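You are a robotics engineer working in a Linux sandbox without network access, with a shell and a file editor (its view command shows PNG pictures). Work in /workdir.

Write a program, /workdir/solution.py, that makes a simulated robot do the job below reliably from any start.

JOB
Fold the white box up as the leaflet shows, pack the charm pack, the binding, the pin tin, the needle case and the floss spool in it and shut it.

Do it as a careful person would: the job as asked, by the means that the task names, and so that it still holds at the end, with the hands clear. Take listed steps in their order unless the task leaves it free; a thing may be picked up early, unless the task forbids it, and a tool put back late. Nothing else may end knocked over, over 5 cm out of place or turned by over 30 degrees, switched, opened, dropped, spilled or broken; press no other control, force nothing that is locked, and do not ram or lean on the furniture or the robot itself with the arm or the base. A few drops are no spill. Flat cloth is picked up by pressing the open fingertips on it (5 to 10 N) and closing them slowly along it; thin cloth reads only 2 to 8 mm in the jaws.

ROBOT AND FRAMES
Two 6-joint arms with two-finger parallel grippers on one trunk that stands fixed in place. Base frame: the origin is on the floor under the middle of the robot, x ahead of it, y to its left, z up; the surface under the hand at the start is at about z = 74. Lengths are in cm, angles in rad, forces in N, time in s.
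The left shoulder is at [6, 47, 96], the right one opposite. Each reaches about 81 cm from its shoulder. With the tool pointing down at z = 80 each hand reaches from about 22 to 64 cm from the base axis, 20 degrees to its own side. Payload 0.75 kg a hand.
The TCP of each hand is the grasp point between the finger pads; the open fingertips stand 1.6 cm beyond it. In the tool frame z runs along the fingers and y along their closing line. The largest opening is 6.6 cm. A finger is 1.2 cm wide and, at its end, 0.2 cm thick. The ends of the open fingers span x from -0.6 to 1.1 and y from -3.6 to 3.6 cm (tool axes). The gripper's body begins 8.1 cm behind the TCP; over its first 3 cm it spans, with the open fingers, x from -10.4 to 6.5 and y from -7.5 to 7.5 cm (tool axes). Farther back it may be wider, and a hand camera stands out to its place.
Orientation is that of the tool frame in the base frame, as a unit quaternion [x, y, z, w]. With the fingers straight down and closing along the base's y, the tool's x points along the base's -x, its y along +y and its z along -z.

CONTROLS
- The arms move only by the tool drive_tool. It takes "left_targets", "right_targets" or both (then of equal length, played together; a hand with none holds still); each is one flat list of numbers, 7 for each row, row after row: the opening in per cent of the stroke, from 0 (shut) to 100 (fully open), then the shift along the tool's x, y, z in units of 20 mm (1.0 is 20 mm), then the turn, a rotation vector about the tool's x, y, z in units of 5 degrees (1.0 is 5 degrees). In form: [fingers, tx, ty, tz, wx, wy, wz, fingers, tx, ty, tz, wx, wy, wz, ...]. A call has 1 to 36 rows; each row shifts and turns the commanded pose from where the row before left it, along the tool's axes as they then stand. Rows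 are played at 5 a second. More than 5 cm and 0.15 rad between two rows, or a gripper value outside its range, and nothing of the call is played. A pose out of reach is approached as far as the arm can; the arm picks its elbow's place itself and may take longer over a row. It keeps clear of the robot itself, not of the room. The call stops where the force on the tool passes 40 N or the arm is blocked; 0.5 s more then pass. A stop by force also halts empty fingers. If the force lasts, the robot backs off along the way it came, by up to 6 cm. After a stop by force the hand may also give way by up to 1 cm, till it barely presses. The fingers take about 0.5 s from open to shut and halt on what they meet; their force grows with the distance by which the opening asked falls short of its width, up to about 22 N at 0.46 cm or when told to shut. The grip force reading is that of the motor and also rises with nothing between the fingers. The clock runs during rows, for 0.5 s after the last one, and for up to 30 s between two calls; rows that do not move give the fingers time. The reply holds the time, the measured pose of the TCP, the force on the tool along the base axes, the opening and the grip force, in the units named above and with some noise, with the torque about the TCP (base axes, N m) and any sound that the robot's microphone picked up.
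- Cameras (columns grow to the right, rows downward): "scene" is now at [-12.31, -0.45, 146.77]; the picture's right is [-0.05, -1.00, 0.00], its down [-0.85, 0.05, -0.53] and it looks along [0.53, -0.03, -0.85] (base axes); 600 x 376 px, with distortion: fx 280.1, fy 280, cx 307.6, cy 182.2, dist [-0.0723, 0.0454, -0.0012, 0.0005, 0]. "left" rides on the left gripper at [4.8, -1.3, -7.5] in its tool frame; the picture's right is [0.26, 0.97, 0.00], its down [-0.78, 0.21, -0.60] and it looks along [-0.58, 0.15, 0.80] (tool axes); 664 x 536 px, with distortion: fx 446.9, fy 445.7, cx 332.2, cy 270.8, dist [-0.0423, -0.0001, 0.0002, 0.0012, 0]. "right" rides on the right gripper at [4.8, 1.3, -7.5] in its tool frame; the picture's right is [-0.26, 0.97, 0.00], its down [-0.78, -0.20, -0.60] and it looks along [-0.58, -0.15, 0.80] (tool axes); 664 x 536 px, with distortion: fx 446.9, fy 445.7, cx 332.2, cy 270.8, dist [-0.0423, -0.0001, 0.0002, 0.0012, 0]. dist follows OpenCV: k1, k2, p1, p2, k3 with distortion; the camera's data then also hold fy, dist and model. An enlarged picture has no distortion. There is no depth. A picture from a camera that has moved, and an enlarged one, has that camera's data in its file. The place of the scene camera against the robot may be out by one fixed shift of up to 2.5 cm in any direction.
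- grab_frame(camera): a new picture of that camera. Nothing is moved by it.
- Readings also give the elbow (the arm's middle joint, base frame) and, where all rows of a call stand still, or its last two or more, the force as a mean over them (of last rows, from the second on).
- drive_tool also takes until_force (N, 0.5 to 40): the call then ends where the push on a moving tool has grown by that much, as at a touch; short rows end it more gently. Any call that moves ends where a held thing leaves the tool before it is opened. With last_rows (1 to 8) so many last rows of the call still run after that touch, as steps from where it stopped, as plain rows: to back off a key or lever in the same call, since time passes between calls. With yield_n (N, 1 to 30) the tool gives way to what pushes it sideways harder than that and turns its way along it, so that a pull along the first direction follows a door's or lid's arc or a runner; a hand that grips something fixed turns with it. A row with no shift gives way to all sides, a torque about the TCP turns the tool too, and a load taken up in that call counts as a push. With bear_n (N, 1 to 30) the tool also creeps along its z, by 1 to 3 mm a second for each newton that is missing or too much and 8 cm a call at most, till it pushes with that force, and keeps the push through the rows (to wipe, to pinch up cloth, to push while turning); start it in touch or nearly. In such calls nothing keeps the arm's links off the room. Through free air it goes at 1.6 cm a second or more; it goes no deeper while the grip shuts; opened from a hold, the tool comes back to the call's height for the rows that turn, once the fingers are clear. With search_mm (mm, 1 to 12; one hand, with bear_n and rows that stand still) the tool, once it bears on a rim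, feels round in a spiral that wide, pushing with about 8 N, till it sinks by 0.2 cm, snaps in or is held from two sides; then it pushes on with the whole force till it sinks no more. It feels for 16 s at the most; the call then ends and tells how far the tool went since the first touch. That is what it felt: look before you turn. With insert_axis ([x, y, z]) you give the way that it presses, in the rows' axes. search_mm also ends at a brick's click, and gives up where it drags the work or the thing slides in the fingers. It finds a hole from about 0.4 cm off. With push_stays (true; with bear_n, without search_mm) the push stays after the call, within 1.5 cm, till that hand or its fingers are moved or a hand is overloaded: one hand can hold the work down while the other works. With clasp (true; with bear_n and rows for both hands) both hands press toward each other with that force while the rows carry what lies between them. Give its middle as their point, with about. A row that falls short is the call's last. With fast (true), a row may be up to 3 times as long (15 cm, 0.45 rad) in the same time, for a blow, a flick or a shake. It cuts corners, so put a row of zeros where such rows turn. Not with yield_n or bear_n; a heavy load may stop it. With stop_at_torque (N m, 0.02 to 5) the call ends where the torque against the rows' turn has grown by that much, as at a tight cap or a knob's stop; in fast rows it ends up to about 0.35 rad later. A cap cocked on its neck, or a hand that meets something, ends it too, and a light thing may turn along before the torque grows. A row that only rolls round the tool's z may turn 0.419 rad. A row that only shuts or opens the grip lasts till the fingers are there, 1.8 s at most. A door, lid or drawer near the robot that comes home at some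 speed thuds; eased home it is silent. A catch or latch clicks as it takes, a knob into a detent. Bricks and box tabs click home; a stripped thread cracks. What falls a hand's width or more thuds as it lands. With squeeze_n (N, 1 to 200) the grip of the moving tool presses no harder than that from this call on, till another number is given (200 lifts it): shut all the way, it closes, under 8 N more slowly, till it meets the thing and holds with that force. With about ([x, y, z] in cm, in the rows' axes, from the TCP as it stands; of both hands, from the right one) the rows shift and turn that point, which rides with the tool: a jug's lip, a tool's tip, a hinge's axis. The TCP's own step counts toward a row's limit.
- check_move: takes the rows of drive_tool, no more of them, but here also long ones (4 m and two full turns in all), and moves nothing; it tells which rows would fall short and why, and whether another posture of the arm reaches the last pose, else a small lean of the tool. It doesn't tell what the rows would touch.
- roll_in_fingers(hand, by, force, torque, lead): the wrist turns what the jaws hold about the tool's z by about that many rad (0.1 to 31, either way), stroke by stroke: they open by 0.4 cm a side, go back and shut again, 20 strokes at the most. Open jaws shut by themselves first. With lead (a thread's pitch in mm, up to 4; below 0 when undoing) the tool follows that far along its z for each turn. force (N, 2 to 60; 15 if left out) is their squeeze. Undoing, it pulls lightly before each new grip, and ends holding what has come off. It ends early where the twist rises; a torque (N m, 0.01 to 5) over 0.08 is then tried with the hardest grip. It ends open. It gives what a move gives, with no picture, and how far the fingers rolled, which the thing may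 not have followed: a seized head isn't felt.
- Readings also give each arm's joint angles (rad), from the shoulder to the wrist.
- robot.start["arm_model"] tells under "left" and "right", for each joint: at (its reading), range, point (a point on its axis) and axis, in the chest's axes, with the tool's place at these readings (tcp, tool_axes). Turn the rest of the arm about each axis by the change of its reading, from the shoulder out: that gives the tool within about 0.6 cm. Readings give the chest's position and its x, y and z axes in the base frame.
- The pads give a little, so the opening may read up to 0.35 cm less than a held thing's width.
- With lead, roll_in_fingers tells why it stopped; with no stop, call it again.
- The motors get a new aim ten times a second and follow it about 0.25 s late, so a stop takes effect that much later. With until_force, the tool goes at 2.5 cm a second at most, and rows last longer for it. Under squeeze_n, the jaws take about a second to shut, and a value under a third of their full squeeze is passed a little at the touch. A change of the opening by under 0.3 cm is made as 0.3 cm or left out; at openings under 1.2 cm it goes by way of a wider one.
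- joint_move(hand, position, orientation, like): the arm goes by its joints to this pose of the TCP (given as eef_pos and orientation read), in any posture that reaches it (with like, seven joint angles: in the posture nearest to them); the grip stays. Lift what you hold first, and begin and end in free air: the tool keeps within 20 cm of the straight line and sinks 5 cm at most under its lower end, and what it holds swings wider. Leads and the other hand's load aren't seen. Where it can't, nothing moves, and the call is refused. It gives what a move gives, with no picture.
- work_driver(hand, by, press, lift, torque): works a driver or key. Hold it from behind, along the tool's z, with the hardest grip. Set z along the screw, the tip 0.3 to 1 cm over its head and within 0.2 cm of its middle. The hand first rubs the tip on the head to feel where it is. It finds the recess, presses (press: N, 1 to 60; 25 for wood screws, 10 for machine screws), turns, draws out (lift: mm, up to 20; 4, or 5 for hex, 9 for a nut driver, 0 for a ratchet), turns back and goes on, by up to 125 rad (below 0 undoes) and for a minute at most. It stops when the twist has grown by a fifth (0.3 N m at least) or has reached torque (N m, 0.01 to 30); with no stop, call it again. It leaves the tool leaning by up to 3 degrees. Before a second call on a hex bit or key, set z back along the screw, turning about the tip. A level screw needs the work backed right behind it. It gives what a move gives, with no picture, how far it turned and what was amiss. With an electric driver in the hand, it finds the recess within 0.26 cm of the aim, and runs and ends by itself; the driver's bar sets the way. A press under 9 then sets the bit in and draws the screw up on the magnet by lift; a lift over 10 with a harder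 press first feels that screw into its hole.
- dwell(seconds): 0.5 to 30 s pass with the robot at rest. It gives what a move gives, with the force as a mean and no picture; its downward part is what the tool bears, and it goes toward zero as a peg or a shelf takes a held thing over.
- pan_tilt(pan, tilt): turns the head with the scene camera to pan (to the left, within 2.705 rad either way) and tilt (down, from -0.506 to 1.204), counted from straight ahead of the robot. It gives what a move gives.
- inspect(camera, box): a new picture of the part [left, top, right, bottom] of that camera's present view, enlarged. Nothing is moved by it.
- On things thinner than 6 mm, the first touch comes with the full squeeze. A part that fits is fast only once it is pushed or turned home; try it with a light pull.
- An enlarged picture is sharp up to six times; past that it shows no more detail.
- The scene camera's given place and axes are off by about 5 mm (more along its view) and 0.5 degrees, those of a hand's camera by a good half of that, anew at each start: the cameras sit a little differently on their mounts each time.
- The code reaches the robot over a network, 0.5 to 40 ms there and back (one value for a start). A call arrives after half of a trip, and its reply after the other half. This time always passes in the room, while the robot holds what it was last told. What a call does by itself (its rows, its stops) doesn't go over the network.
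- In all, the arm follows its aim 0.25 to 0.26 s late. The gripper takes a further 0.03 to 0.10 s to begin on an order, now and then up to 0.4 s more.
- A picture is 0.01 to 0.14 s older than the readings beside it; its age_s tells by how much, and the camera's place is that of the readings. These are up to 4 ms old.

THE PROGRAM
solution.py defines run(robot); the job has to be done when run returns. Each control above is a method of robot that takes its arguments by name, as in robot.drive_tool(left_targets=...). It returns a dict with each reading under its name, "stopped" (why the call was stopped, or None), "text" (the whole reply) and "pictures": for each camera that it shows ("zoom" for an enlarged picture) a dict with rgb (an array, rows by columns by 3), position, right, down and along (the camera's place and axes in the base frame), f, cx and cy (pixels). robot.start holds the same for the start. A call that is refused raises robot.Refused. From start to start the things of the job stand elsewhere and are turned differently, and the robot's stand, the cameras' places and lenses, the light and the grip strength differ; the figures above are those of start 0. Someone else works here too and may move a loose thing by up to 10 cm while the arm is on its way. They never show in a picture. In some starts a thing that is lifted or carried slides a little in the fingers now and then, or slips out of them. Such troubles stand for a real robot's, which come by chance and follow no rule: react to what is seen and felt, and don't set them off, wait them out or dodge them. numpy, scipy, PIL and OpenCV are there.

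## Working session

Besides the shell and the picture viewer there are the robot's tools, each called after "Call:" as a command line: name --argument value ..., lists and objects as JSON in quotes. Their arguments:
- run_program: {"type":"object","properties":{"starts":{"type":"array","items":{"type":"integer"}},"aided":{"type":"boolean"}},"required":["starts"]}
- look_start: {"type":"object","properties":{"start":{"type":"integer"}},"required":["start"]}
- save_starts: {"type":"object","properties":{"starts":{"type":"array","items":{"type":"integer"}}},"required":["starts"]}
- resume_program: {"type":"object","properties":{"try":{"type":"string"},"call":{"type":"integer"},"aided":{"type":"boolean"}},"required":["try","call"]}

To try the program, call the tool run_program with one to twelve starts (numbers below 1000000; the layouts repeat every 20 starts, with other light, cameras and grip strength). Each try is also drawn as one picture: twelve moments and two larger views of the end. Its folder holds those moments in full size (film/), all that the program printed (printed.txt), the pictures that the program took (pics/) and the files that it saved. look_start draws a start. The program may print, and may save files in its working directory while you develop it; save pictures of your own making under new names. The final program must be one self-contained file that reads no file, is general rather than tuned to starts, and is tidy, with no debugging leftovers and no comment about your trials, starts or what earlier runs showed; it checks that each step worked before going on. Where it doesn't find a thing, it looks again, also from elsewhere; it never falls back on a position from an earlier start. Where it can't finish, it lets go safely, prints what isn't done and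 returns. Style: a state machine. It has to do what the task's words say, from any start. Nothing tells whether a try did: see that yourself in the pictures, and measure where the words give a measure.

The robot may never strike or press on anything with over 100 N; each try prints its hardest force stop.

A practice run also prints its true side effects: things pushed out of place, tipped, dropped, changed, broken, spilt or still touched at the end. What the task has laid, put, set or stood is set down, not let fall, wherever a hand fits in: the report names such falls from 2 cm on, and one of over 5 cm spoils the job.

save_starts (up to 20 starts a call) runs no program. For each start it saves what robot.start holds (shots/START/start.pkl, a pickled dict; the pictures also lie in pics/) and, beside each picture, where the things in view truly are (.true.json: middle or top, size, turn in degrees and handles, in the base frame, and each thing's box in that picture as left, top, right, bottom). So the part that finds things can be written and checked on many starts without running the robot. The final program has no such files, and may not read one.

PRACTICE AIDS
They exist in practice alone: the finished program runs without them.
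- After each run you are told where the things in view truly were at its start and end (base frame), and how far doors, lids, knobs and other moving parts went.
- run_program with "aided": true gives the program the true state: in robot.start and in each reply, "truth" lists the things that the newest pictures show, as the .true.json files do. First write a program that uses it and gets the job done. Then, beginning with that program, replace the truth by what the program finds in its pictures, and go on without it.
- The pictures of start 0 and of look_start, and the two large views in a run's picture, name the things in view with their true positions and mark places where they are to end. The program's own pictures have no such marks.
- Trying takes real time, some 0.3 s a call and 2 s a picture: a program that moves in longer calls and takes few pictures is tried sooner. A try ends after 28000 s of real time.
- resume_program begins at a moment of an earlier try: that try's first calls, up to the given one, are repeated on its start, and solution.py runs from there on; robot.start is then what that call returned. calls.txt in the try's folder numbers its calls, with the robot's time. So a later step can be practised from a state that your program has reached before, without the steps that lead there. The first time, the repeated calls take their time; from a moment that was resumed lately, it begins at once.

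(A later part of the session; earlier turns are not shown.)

View /workdir/v/a.png

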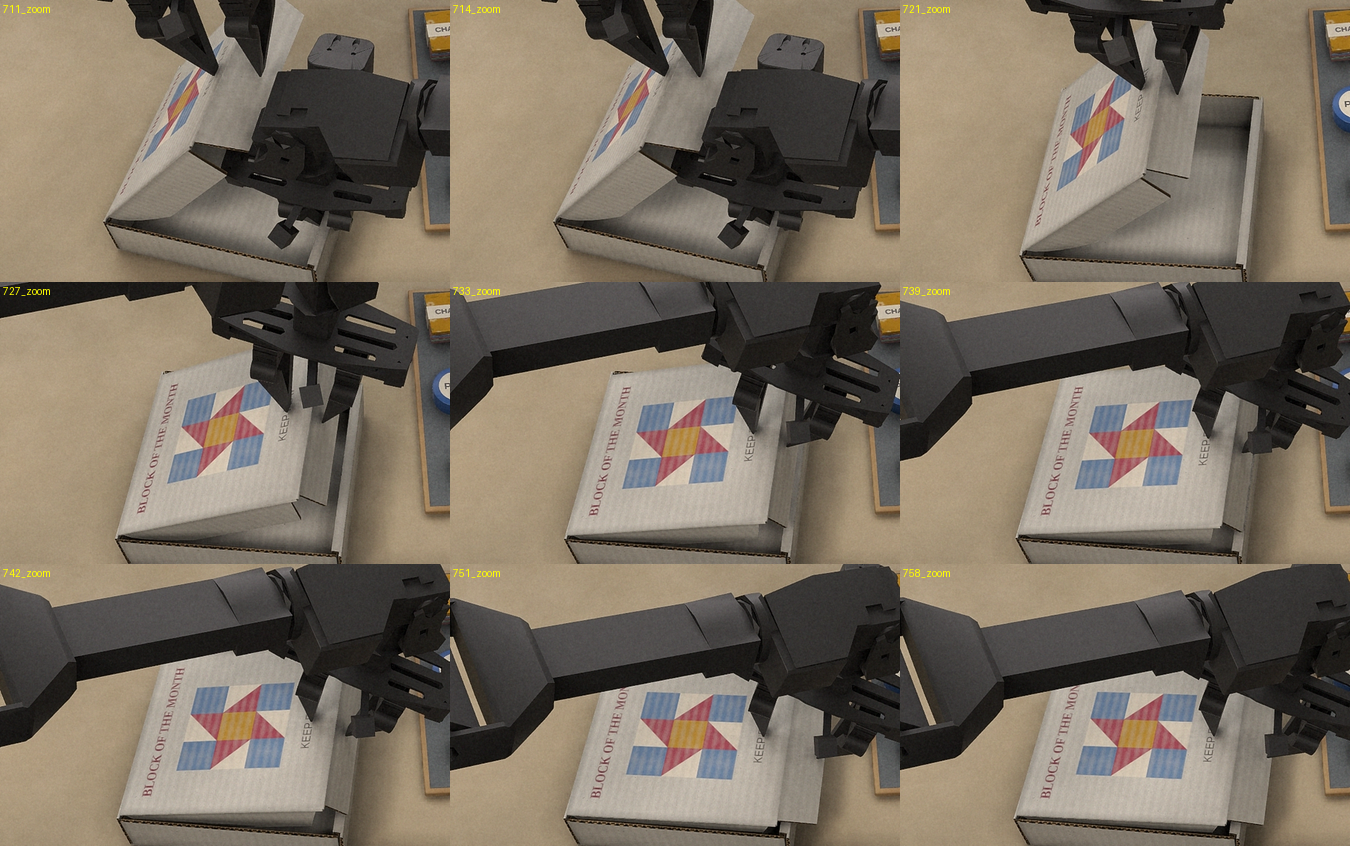

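```bash
cd /workdir && ls && wc -l *.py
```

```text
__pycache__
fits4.pkl
flat.py
fold.py
geo.py
kin.py
lib.py
lib2.py
lib3.py
mont.py
pics
runs
sag.py
short.py
shots
solution.py
start0
t.py
t2.py
t_fr.py
t_fr2.py
trk.pkl
trk.py
trk2.py
v
vis.py
   73 flat.py
  276 fold.py
   21 geo.py
   31 kin.py
  142 lib.py
  116 lib2.py
   87 lib3.py
   13 mont.py
   30 sag.py
    4 short.py
   19 solution.py
    8 t.py
   37 t2.py
   22 t_fr.py
   18 t_fr2.py
   19 trk.py
   33 trk2.py
   14 vis.py
  963 total
```

```bash
cd /workdir && cat lib.py lib3.py kin.py
```

```text
import numpy as np, pickle, json, time
from scipy.spatial.transform import Rotation as Rot, Slerp

DOWN = np.array([[-1,0,0],[0,1,0],[0,0,-1.]])
def rot(axis, deg):
    if isinstance(axis,str): axis={'x':[1,0,0],'y':[0,1,0],'z':[0,0,1]}[axis]
    a=np.array(axis,float); return Rot.from_rotvec(a/np.linalg.norm(a)*np.radians(deg)).as_matrix()
def meas(r,h):
    return np.array(r[h+'_eef_pos'],float), Rot.from_quat(r[h+'_orientation']).as_matrix()
class Bot:
    def __init__(s, robot):
        s.r = robot; s.last = robot.start; s.log=[]
        s.cmd = {h:meas(robot.start,h) for h in ('left','right')}
        s.g={h:min(100,robot.start[h+'_gripper_width']/6.6*100) for h in ('left','right')}
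    def note(s,tag,r):
        s.log.append((tag,{k:v for k,v in r.items() if k not in('pictures',)},{h:s.cmd[h] for h in s.cmd}))
        if 'left_eef_pos' in r: s.last=r
    def save(s): pickle.dump(s.log,open('log.pkl','wb'))
    def rows(s,h,way,step=3.0,turn=0.12):
        out=[]
        for w in way:
            p,R=np.array(w[0],float),w[1]
            if len(w)>2 and w[2] is not None: g1=w[2]
            else: g1=s.g[h]
            p0,R0 = s.cmd[h]
            rv = Rot.from_matrix(R0.T@R).as_rotvec()
            n = int(max(1,np.ceil(np.linalg.norm(p-p0)/step-1e-6),np.ceil(np.linalg.norm(rv)/turn-1e-6)))
            Rc=R0
            for i in range(n):
                out.append([float(x) for x in [g1]+list(Rc.T@(p-p0)/n/2)+list(np.degrees(rv/n)/5)])
                Rc = Rc@Rot.from_rotvec(rv/n).as_matrix()
            s.cmd[h]=(p,R); s.g[h]=g1
        return out
    def path(s,h,way,step=3.0,turn=0.12,tag='',quiet=False,**kw):
        rows=s.rows(h,way,step,turn)
        for i in range(0,len(rows),36):
            r = s.r.drive_tool(**{h+'_targets':sum(rows[i:i+36],[])},**kw)
            s.note(tag,r)
            if r['stopped']:
                s.cmd[h]=meas(r,h); break
        if not quiet: s.show(h,tag,r)
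        return r
    def show(s,h,tag,r):
        p,R=meas(r,h)
        print(f"{tag} {h[0]} t={r['t']} cmd={np.round(s.cmd[h][0],2)} err={np.round(p-s.cmd[h][0],2)} rerr={np.round(np.degrees(Rot.from_matrix(R@s.cmd[h][1].T).as_rotvec()),1)} F={r[h+'_contact_force']} w={r[h+'_gripper_width']} {r['stopped'] or ''}")
    def go(s,h,p,R=None,g=None,**kw):
        return s.path(h,[(p,s.cmd[h][1] if R is None else R,g)],**kw)
    def pic(s,cam,tag=''):
        r=s.r.grab_frame(camera=cam); s.note('pic '+cam+' '+tag,r); return r
    def zoom(s,cam,box,tag=''):
        r=s.r.inspect(camera=cam,box=[int(x) for x in box]); s.note('zoom '+cam+' '+tag,r); return r
    def zoom_at(s,cam,pic,P,w):
        d=np.array(P)-pic['position']; z=d@pic['along']
        x,y=d@pic['right']/z,d@pic['down']/z
        r2=x*x+y*y; k=1+pic['dist'][0]*r2+pic['dist'][1]*r2*r2
        cx,cy=pic['cx']+pic['f']*x*k,pic['cy']+pic['f']*y*k
        H,W=pic['rgb'].shape[:2]
        hw=w/2/z*pic['f']; hh=hw*H/W
        return s.zoom(cam,[max(0,cx-hw),max(0,cy-hh),min(W,cx+hw),min(H,cy+hh)])
def tool(yaw=0,tilt=0,toward=0):
    """yaw: turn about the vertical; tilt: fingers lean so that they point toward azimuth 'toward'."""
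    ax=[np.sin(np.radians(toward)),-np.cos(np.radians(toward)),0]
    return rot(ax,tilt)@rot('z',yaw)@DOWN
from kin import Arm, IDX
CAL={0:{'left':[0.94,1.25,-1.42,-2.98,1.52,2.69],'right':[1.37,0.34,-0.09,-3.24,-2.11,1.01]}}
SHORT={'left side':'Ls','right side':'Rs','front wall':'Fw','wall top':'Wt','inner wall':'Iw','back wall':'Bw','left front ear':'LF','right front ear':'RF','left back ear':'LB','right back ear':'RB','lid':'Lid','lid flap':'Tk','left lid wing':'LW','right lid wing':'RW'}
class Dev(Bot):
    """Works in true coordinates of the fingertip point (tool z + 1.6), in the frame of the box."""
    def __init__(s,robot,start=0,box=None):
        super().__init__(robot)
        am=pickle.load(open(f'/workdir/shots/{start}/start.pkl','rb'))['arm_model']
        s.arm={h:Arm(am[h]) for h in ('left','right')}
        s.dq={h:np.radians(CAL[start][h]) for h in s.arm}
        s.q={h:np.array(robot.start[h+'_joint angles'])[IDX] for h in s.arm}
        s.c,s.Rb=np.array([43.08,22.2,74.]),rot('z',-6.2)
        s.ang={}
    def tips(s,h,r=None):
        r=r or s.last; p,R=meas(r,h); q=np.array(r[h+'_joint angles'])[IDX]; A=s.arm[h]
        p0,R0=A.fk(q); p1,R1=A.fk(q+s.dq[h]); Rt=R1@R0.T@R
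        return s.Rb.T@(p+p1-p0+1.6*Rt[:,2]-s.c), s.Rb.T@Rt
    def conv(s,h,p,R):
        R=s.Rb@R; p=s.c+s.Rb@np.array(p,float)-1.6*R[:,2]; A=s.arm[h]
        q,e=A.ik(p,R,np.array(s.last[h+'_joint angles'])[IDX])
        if e>0.1: print('IK miss',h,p.round(1),round(e,2))
        p0,R0=A.fk(q); p1,R1=A.fk(q-s.dq[h])
        return p+p1-p0,R1@R0.T@R
    def mv(s,h,way,tag='',step=2.0,say=True,**kw):
        if not isinstance(way,list): way=[way]
        r=s.path(h,[s.conv(h,w[0],w[1])+tuple(w[2:]) for w in way],step=step,tag=tag,quiet=True,**kw)
        if say: s.tell(h,tag,r,way[-1][0])
        return r
    def settle(s,h,p,R,g=None,n=2,tag='',axes=(1,1,1),**kw):
        p=np.array(p,float); off=np.zeros(3)
        s.mv(h,(p,R,g),say=False,**kw)
        for i in range(n):
            e=(p-s.tips(h)[0])*axes
            if np.abs(e).max()<0.08: break
            off+=e; s.mv(h,(p+off,R,g),say=False)
        s.tell(h,tag,s.last,p); return off
    def tell(s,h,tag,r,aim=None):
        p,R=s.tips(h,r); F=s.Rb.T@np.array(r[h+'_contact_force'])
        snd=[l for l in r['text'].split('\n') if 'sound' in l or 'heard' in l]
        print(f"[{len(s.log)}] {tag} {h[0]} aim={np.round(aim,1) if aim is not None else ''} tip={np.round(p,2)} F={np.round(F).astype(int)} w={r[h+'_gripper_width']} {(r['stopped'] or '')[:60]} {snd or ''} | {s.truth(r)}")
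    def truth(s,r):
        out=''
        for t in r.get('truth') or []:
            n=t['name'][10:]
            if t['name']=='white box':
                d=s.Rb.T@(np.array(t['centre'])-s.c); s.tb=t
                dy=t['yaw']-np.degrees(np.arctan2(s.Rb[1,0],s.Rb[0,0]))
                if np.abs(d-[0,0,0.1]).max()>0.15 or abs(dy)>0.7 or t['tilt']: out+=f"box{np.round(d,1)} yaw{dy:.0f} tilt{t['tilt']} "
            elif t['name'].startswith('white box') and n in SHORT:
                s.ang[SHORT[n]]=t['now']
                if abs(t['now'])>0.5: out+=f"{SHORT[n]}={t['now']:.0f} "
        return out
    def rebox(s,r=None):
        r=r or s.last; T={t['name']:t for t in r['truth']}; t=T['white box']
        yaw=t['yaw']
        for n,k in (('front wall',180),('back wall',0),('left side',90),('right side',-90)):
            if 'white box '+n in T:
                d=np.array(T['white box '+n]['pivot'])-t['centre']
                y=np.degrees(np.arctan2(d[1],d[0]))-90-k; y=(y+180)%360-180
                yaw=0.5*(yaw+y) if abs(yaw-y)<2 else y; break
        s.c,s.Rb=np.r_[t['centre'][:2],74.],rot('z',yaw)
        print('box',s.c,round(yaw,1))
def hand_on(H,out,phi,w,d=0.0,z=0.0,flip=1):
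    """Pose of the tip centre when the inner fingertip is d inside hinge point H; out = outward unit vector; phi = inward lean."""
    out=np.array(out,float); up=np.array([0,0,1.]); a=np.radians(phi)
    y=out*np.cos(a)+up*np.sin(a); zt=out*np.sin(a)-up*np.cos(a)
    p=np.array(H,float)-d*out+z*up+y*w/2
    y=y*flip
    return p,np.array([np.cross(y,zt),y,zt]).T
def still(b,h,g,n=1,tag='',say=True,**kw):
    b.g[h]=g
    r=b.r.drive_tool(**{h+'_targets':[g,0,0,0,0,0,0]*n},**kw); b.note(tag,r)
    if say: b.tell(h,tag,r)
    return r
def raw(b,h,rows,tag='',say=True,**kw):
    r=b.r.drive_tool(**{h+'_targets':[float(x) for row in rows for x in row]},**kw); b.note(tag,r); b.g[h]=rows[-1][0]
    b.cmd[h]=meas(r,h)
    if say: b.tell(h,tag,r)
    return r
import numpy as np, pickle
from scipy.spatial.transform import Rotation as Rot
from kin import Arm, IDX
from lib import rot, meas, DOWN, tool, SHORT, CAL
import lib2
from lib2 import KJ, UP, rv, rl, straddle
PLAY=np.radians([0.25,0.55,0.46,0.2,0.13,0.32])
class Hand:
    """Poses are those of the point between the fingertips, in the frame of the box."""
    def __init__(s,rig,name,am,dq):
        s.rig=rig; s.n=name; s.arm=Arm(am); s.dq=np.radians(dq)
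        s.side=np.zeros(6); s.g=s.w; s.aim=None; s.sync()
    @property
    def q(s): return np.array(s.rig.last[s.n+'_joint angles'])[IDX]
    @property
    def w(s): return s.rig.last[s.n+'_gripper_width']
    @property
    def F(s): return s.rig.Rb.T@np.array(s.rig.last[s.n+'_contact_force'])
    def moved(s,p,R,q,d):
        p0,R0=s.arm.fk(q); p1,R1=s.arm.fk(q+d); return p+p1-p0,R1@R0.T@R
    def world(s):
        p,R=s.moved(*meas(s.rig.last,s.n),s.q,s.dq); return p+1.6*R[:,2],R
    def pose(s):
        b=s.rig; p,R=s.world(); return b.Rb.T@(p-b.c),b.Rb.T@R
    def sync(s):
        s.cmd=s.moved(*meas(s.rig.last,s.n),s.q,PLAY*s.side); p,R=s.world(); s.goal=(p,R,np.zeros(6))
        s.qg,_=s.arm.ik(p-1.6*R[:,2],R,s.q+s.dq)
    def rows(s,way,step,turn):
        b=s.rig; out=[]; miss=False
        for w in way:
            w=tuple(w)+(None,)*(5-len(w)); s.aim=w
            p1,R1=b.c+b.Rb@np.array(w[0],float),b.Rb@w[1]; f1=np.zeros(6)
            if w[3] is not None and len(w[3])==6:
                f1=np.r_[b.Rb@w[3][:3],b.Rb@(w[3][3:]+np.cross(1.6*w[1][:,2],w[3][:3]))]
            elif w[3] is not None:
                f1=np.r_[b.Rb@w[3],b.Rb@np.cross((0*UP if w[4] is None else np.array(w[4])-w[0])+1.6*w[1][:,2],w[3])]
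            if w[2] is not None: s.g=w[2]
            p0,R0,f0=s.goal; r=rl(R0.T@R1)
            swing=np.cross(R0[:,2],R1[:,2]); swing*=np.arctan2(np.linalg.norm(swing),R0[:,2]@R1[:,2])/max(np.linalg.norm(swing),1e-9)
            twist=rl((rv(swing)@R0).T@R1)[2]
            turned=lambda t:rv(swing*t)@R0@rv([0,0,twist*t])
            if abs(twist)>0.3:
                q=s.qg
                for t in np.linspace(0,1,7)[1:]: R=turned(t); q,e=s.arm.ik(p0+(p1-p0)*t-1.6*R[:,2],R,q)
                if abs(q[5])>np.pi: twist-=np.sign(twist)*2*np.pi
            n=int(max(1,np.ceil(np.linalg.norm(p1-p0)/step-1e-6),np.ceil(np.hypot(np.linalg.norm(swing),twist)/turn-1e-6)))
            for t in np.arange(1,n+1)/n:
                R=turned(t); p=p0+(p1-p0)*t-1.6*R[:,2]
                q,e=s.arm.ik(p,R,s.qg)
                if (e>0.1 or abs(q[5])>3.08) and not miss: miss=True; print('IK miss',s.n,p.round(1),round(e,2),q.round(2))
                s.side=np.clip(s.side+(q-s.qg)/np.radians(0.12),-1,1); s.qg=q
                p,R=s.moved(p,R,q,-s.dq+PLAY*s.side+s.arm.jac(q).T@(f0+(f1-f0)*t)/KJ)
                pc,Rc=s.cmd; d=rl(Rc.T@R); m=int(max(1,np.ceil(np.linalg.norm(p-pc)/4.9),np.ceil(np.linalg.norm(d)/0.148)))
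                for i in range(m): out.append(np.r_[np.clip(s.g/6.6*100,0,100),(Rc@rv(d*i/m)).T@(p-pc)/m/2,np.degrees(d/m)/5])
                s.cmd=(p,R)
            s.goal=(p1,R1,f1)
        return out
    def go(s,way,tag=None,step=2.5,turn=0.11,free=False,**kw):
        if not isinstance(way,list): way=[way]
        rows=s.rows(way,step,turn)
        for i in range(0,len(rows),36):
            r=s.rig.call('drive_tool',**{s.n+'_targets':[float(x) for x in np.ravel(rows[i:i+36])]},**kw)
            if r['stopped']:
                print('   STOP',r['stopped'][:90]); s.side[:]=0; s.sync(); break
        if free: s.sync()
        if tag is not None: s.tell(tag)
        return r
    def fly(s,way,tag=None,step=3.2,**kw): return s.go(way,tag,step=step,free=True,**kw)
    def err(s):
        p,R=s.pose(); return np.r_[np.array(s.aim[0])-p,rl(s.aim[1]@R.T)]
    def settle(s,way,tag=None,n=2,tol=0.15,**kw):
        s.fly(way,**kw)
        for i in range(n):
            e=s.err()
            if np.abs(e[:3]).max()<tol and np.abs(e[3:]).max()<tol/10: break
            s.fly(s.aim)
        if tag is not None: s.tell(tag)
    tell=lib2.Hand.tell
class Rig(lib2.Rig):
    def __init__(s,robot,start=0,resume=False):
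        if resume: robot.start=robot.dwell(seconds=0.5)
        s.r=robot; s.last=robot.start; s.n=int(resume); s.ang={}; s.T={}
        am=pickle.load(open(f'/workdir/shots/{start}/start.pkl','rb'))['arm_model']
        s.c,s.Rb=np.array([43.08,22.2,74.]),rot('z',-6.2)
        s.L,s.R=[Hand(s,h,am[h],CAL[start][h]) for h in ('left','right')]
        s.take(robot.start); s.old=dict(s.ang)
        if resume: s.n=resume+1
import numpy as np, pickle
from scipy.spatial.transform import Rotation as Rot
IDX=[0,1,3,4,5,6]
def rv(a,t):
    K=np.array([[0,-a[2],a[1]],[a[2],0,-a[0]],[-a[1],a[0],0]]); return np.eye(3)+np.sin(t)*K+(1-np.cos(t))*K@K
class Arm:
    def __init__(s,m,chest=(0,0,96)):
        s.q0=np.array(m['at'])[IDX]; s.pt=np.array(m['point'])[IDX]+chest; s.ax=np.array(m['axis'])[IDX]; s.ax/=np.linalg.norm(s.ax,axis=1)[:,None]
        s.rng=np.array(m['range'])[IDX]; s.roll=s.rng[5].copy(); s.rng[5]=[-9,9]; s.tcp=np.array(m['tcp'])+chest; s.R=Rot.from_matrix(np.array(m['tool_axes']).T).as_matrix()
    def fk(s,q,full=False):
        R=np.eye(3); t=np.zeros(3); pts=[];axs=[]
        for i in range(6):
            pts.append(R@s.pt[i]+t); axs.append(R@s.ax[i])
            Q=rv(s.ax[i],q[i]-s.q0[i]); t=t+R@(s.pt[i]-Q@s.pt[i]); R=R@Q
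        p=R@s.tcp+t
        if full: return p,R@s.R,np.array(pts),np.array(axs)
        return p,R@s.R
    def jac(s,q):
        p,R,pts,axs=s.fk(q,True); return np.vstack([np.cross(axs,p-pts).T,axs.T])
    def ik(s,p,R,q=None,it=60):
        q=(s.q0 if q is None else q).copy()
        for _ in range(it):
            p0,R0=s.fk(q); e=np.r_[p-p0,20*Rot.from_matrix(R@R0.T).as_rotvec()]
            if np.linalg.norm(e)<1e-3: break
            J=s.jac(q); J[3:]*=20
            d=np.linalg.solve(J.T@J+0.5*np.eye(6),J.T@e); d*=min(1,0.3/np.abs(d).max())
            q=np.clip(q+d,s.rng[:,0],s.rng[:,1])
        return q,np.linalg.norm(e)
def arms(start=0):
    d=pickle.load(open(f'/workdir/shots/{start}/start.pkl','rb'))
    return {h:Arm(d['arm_model'][h]) for h in ('left','right')}
```

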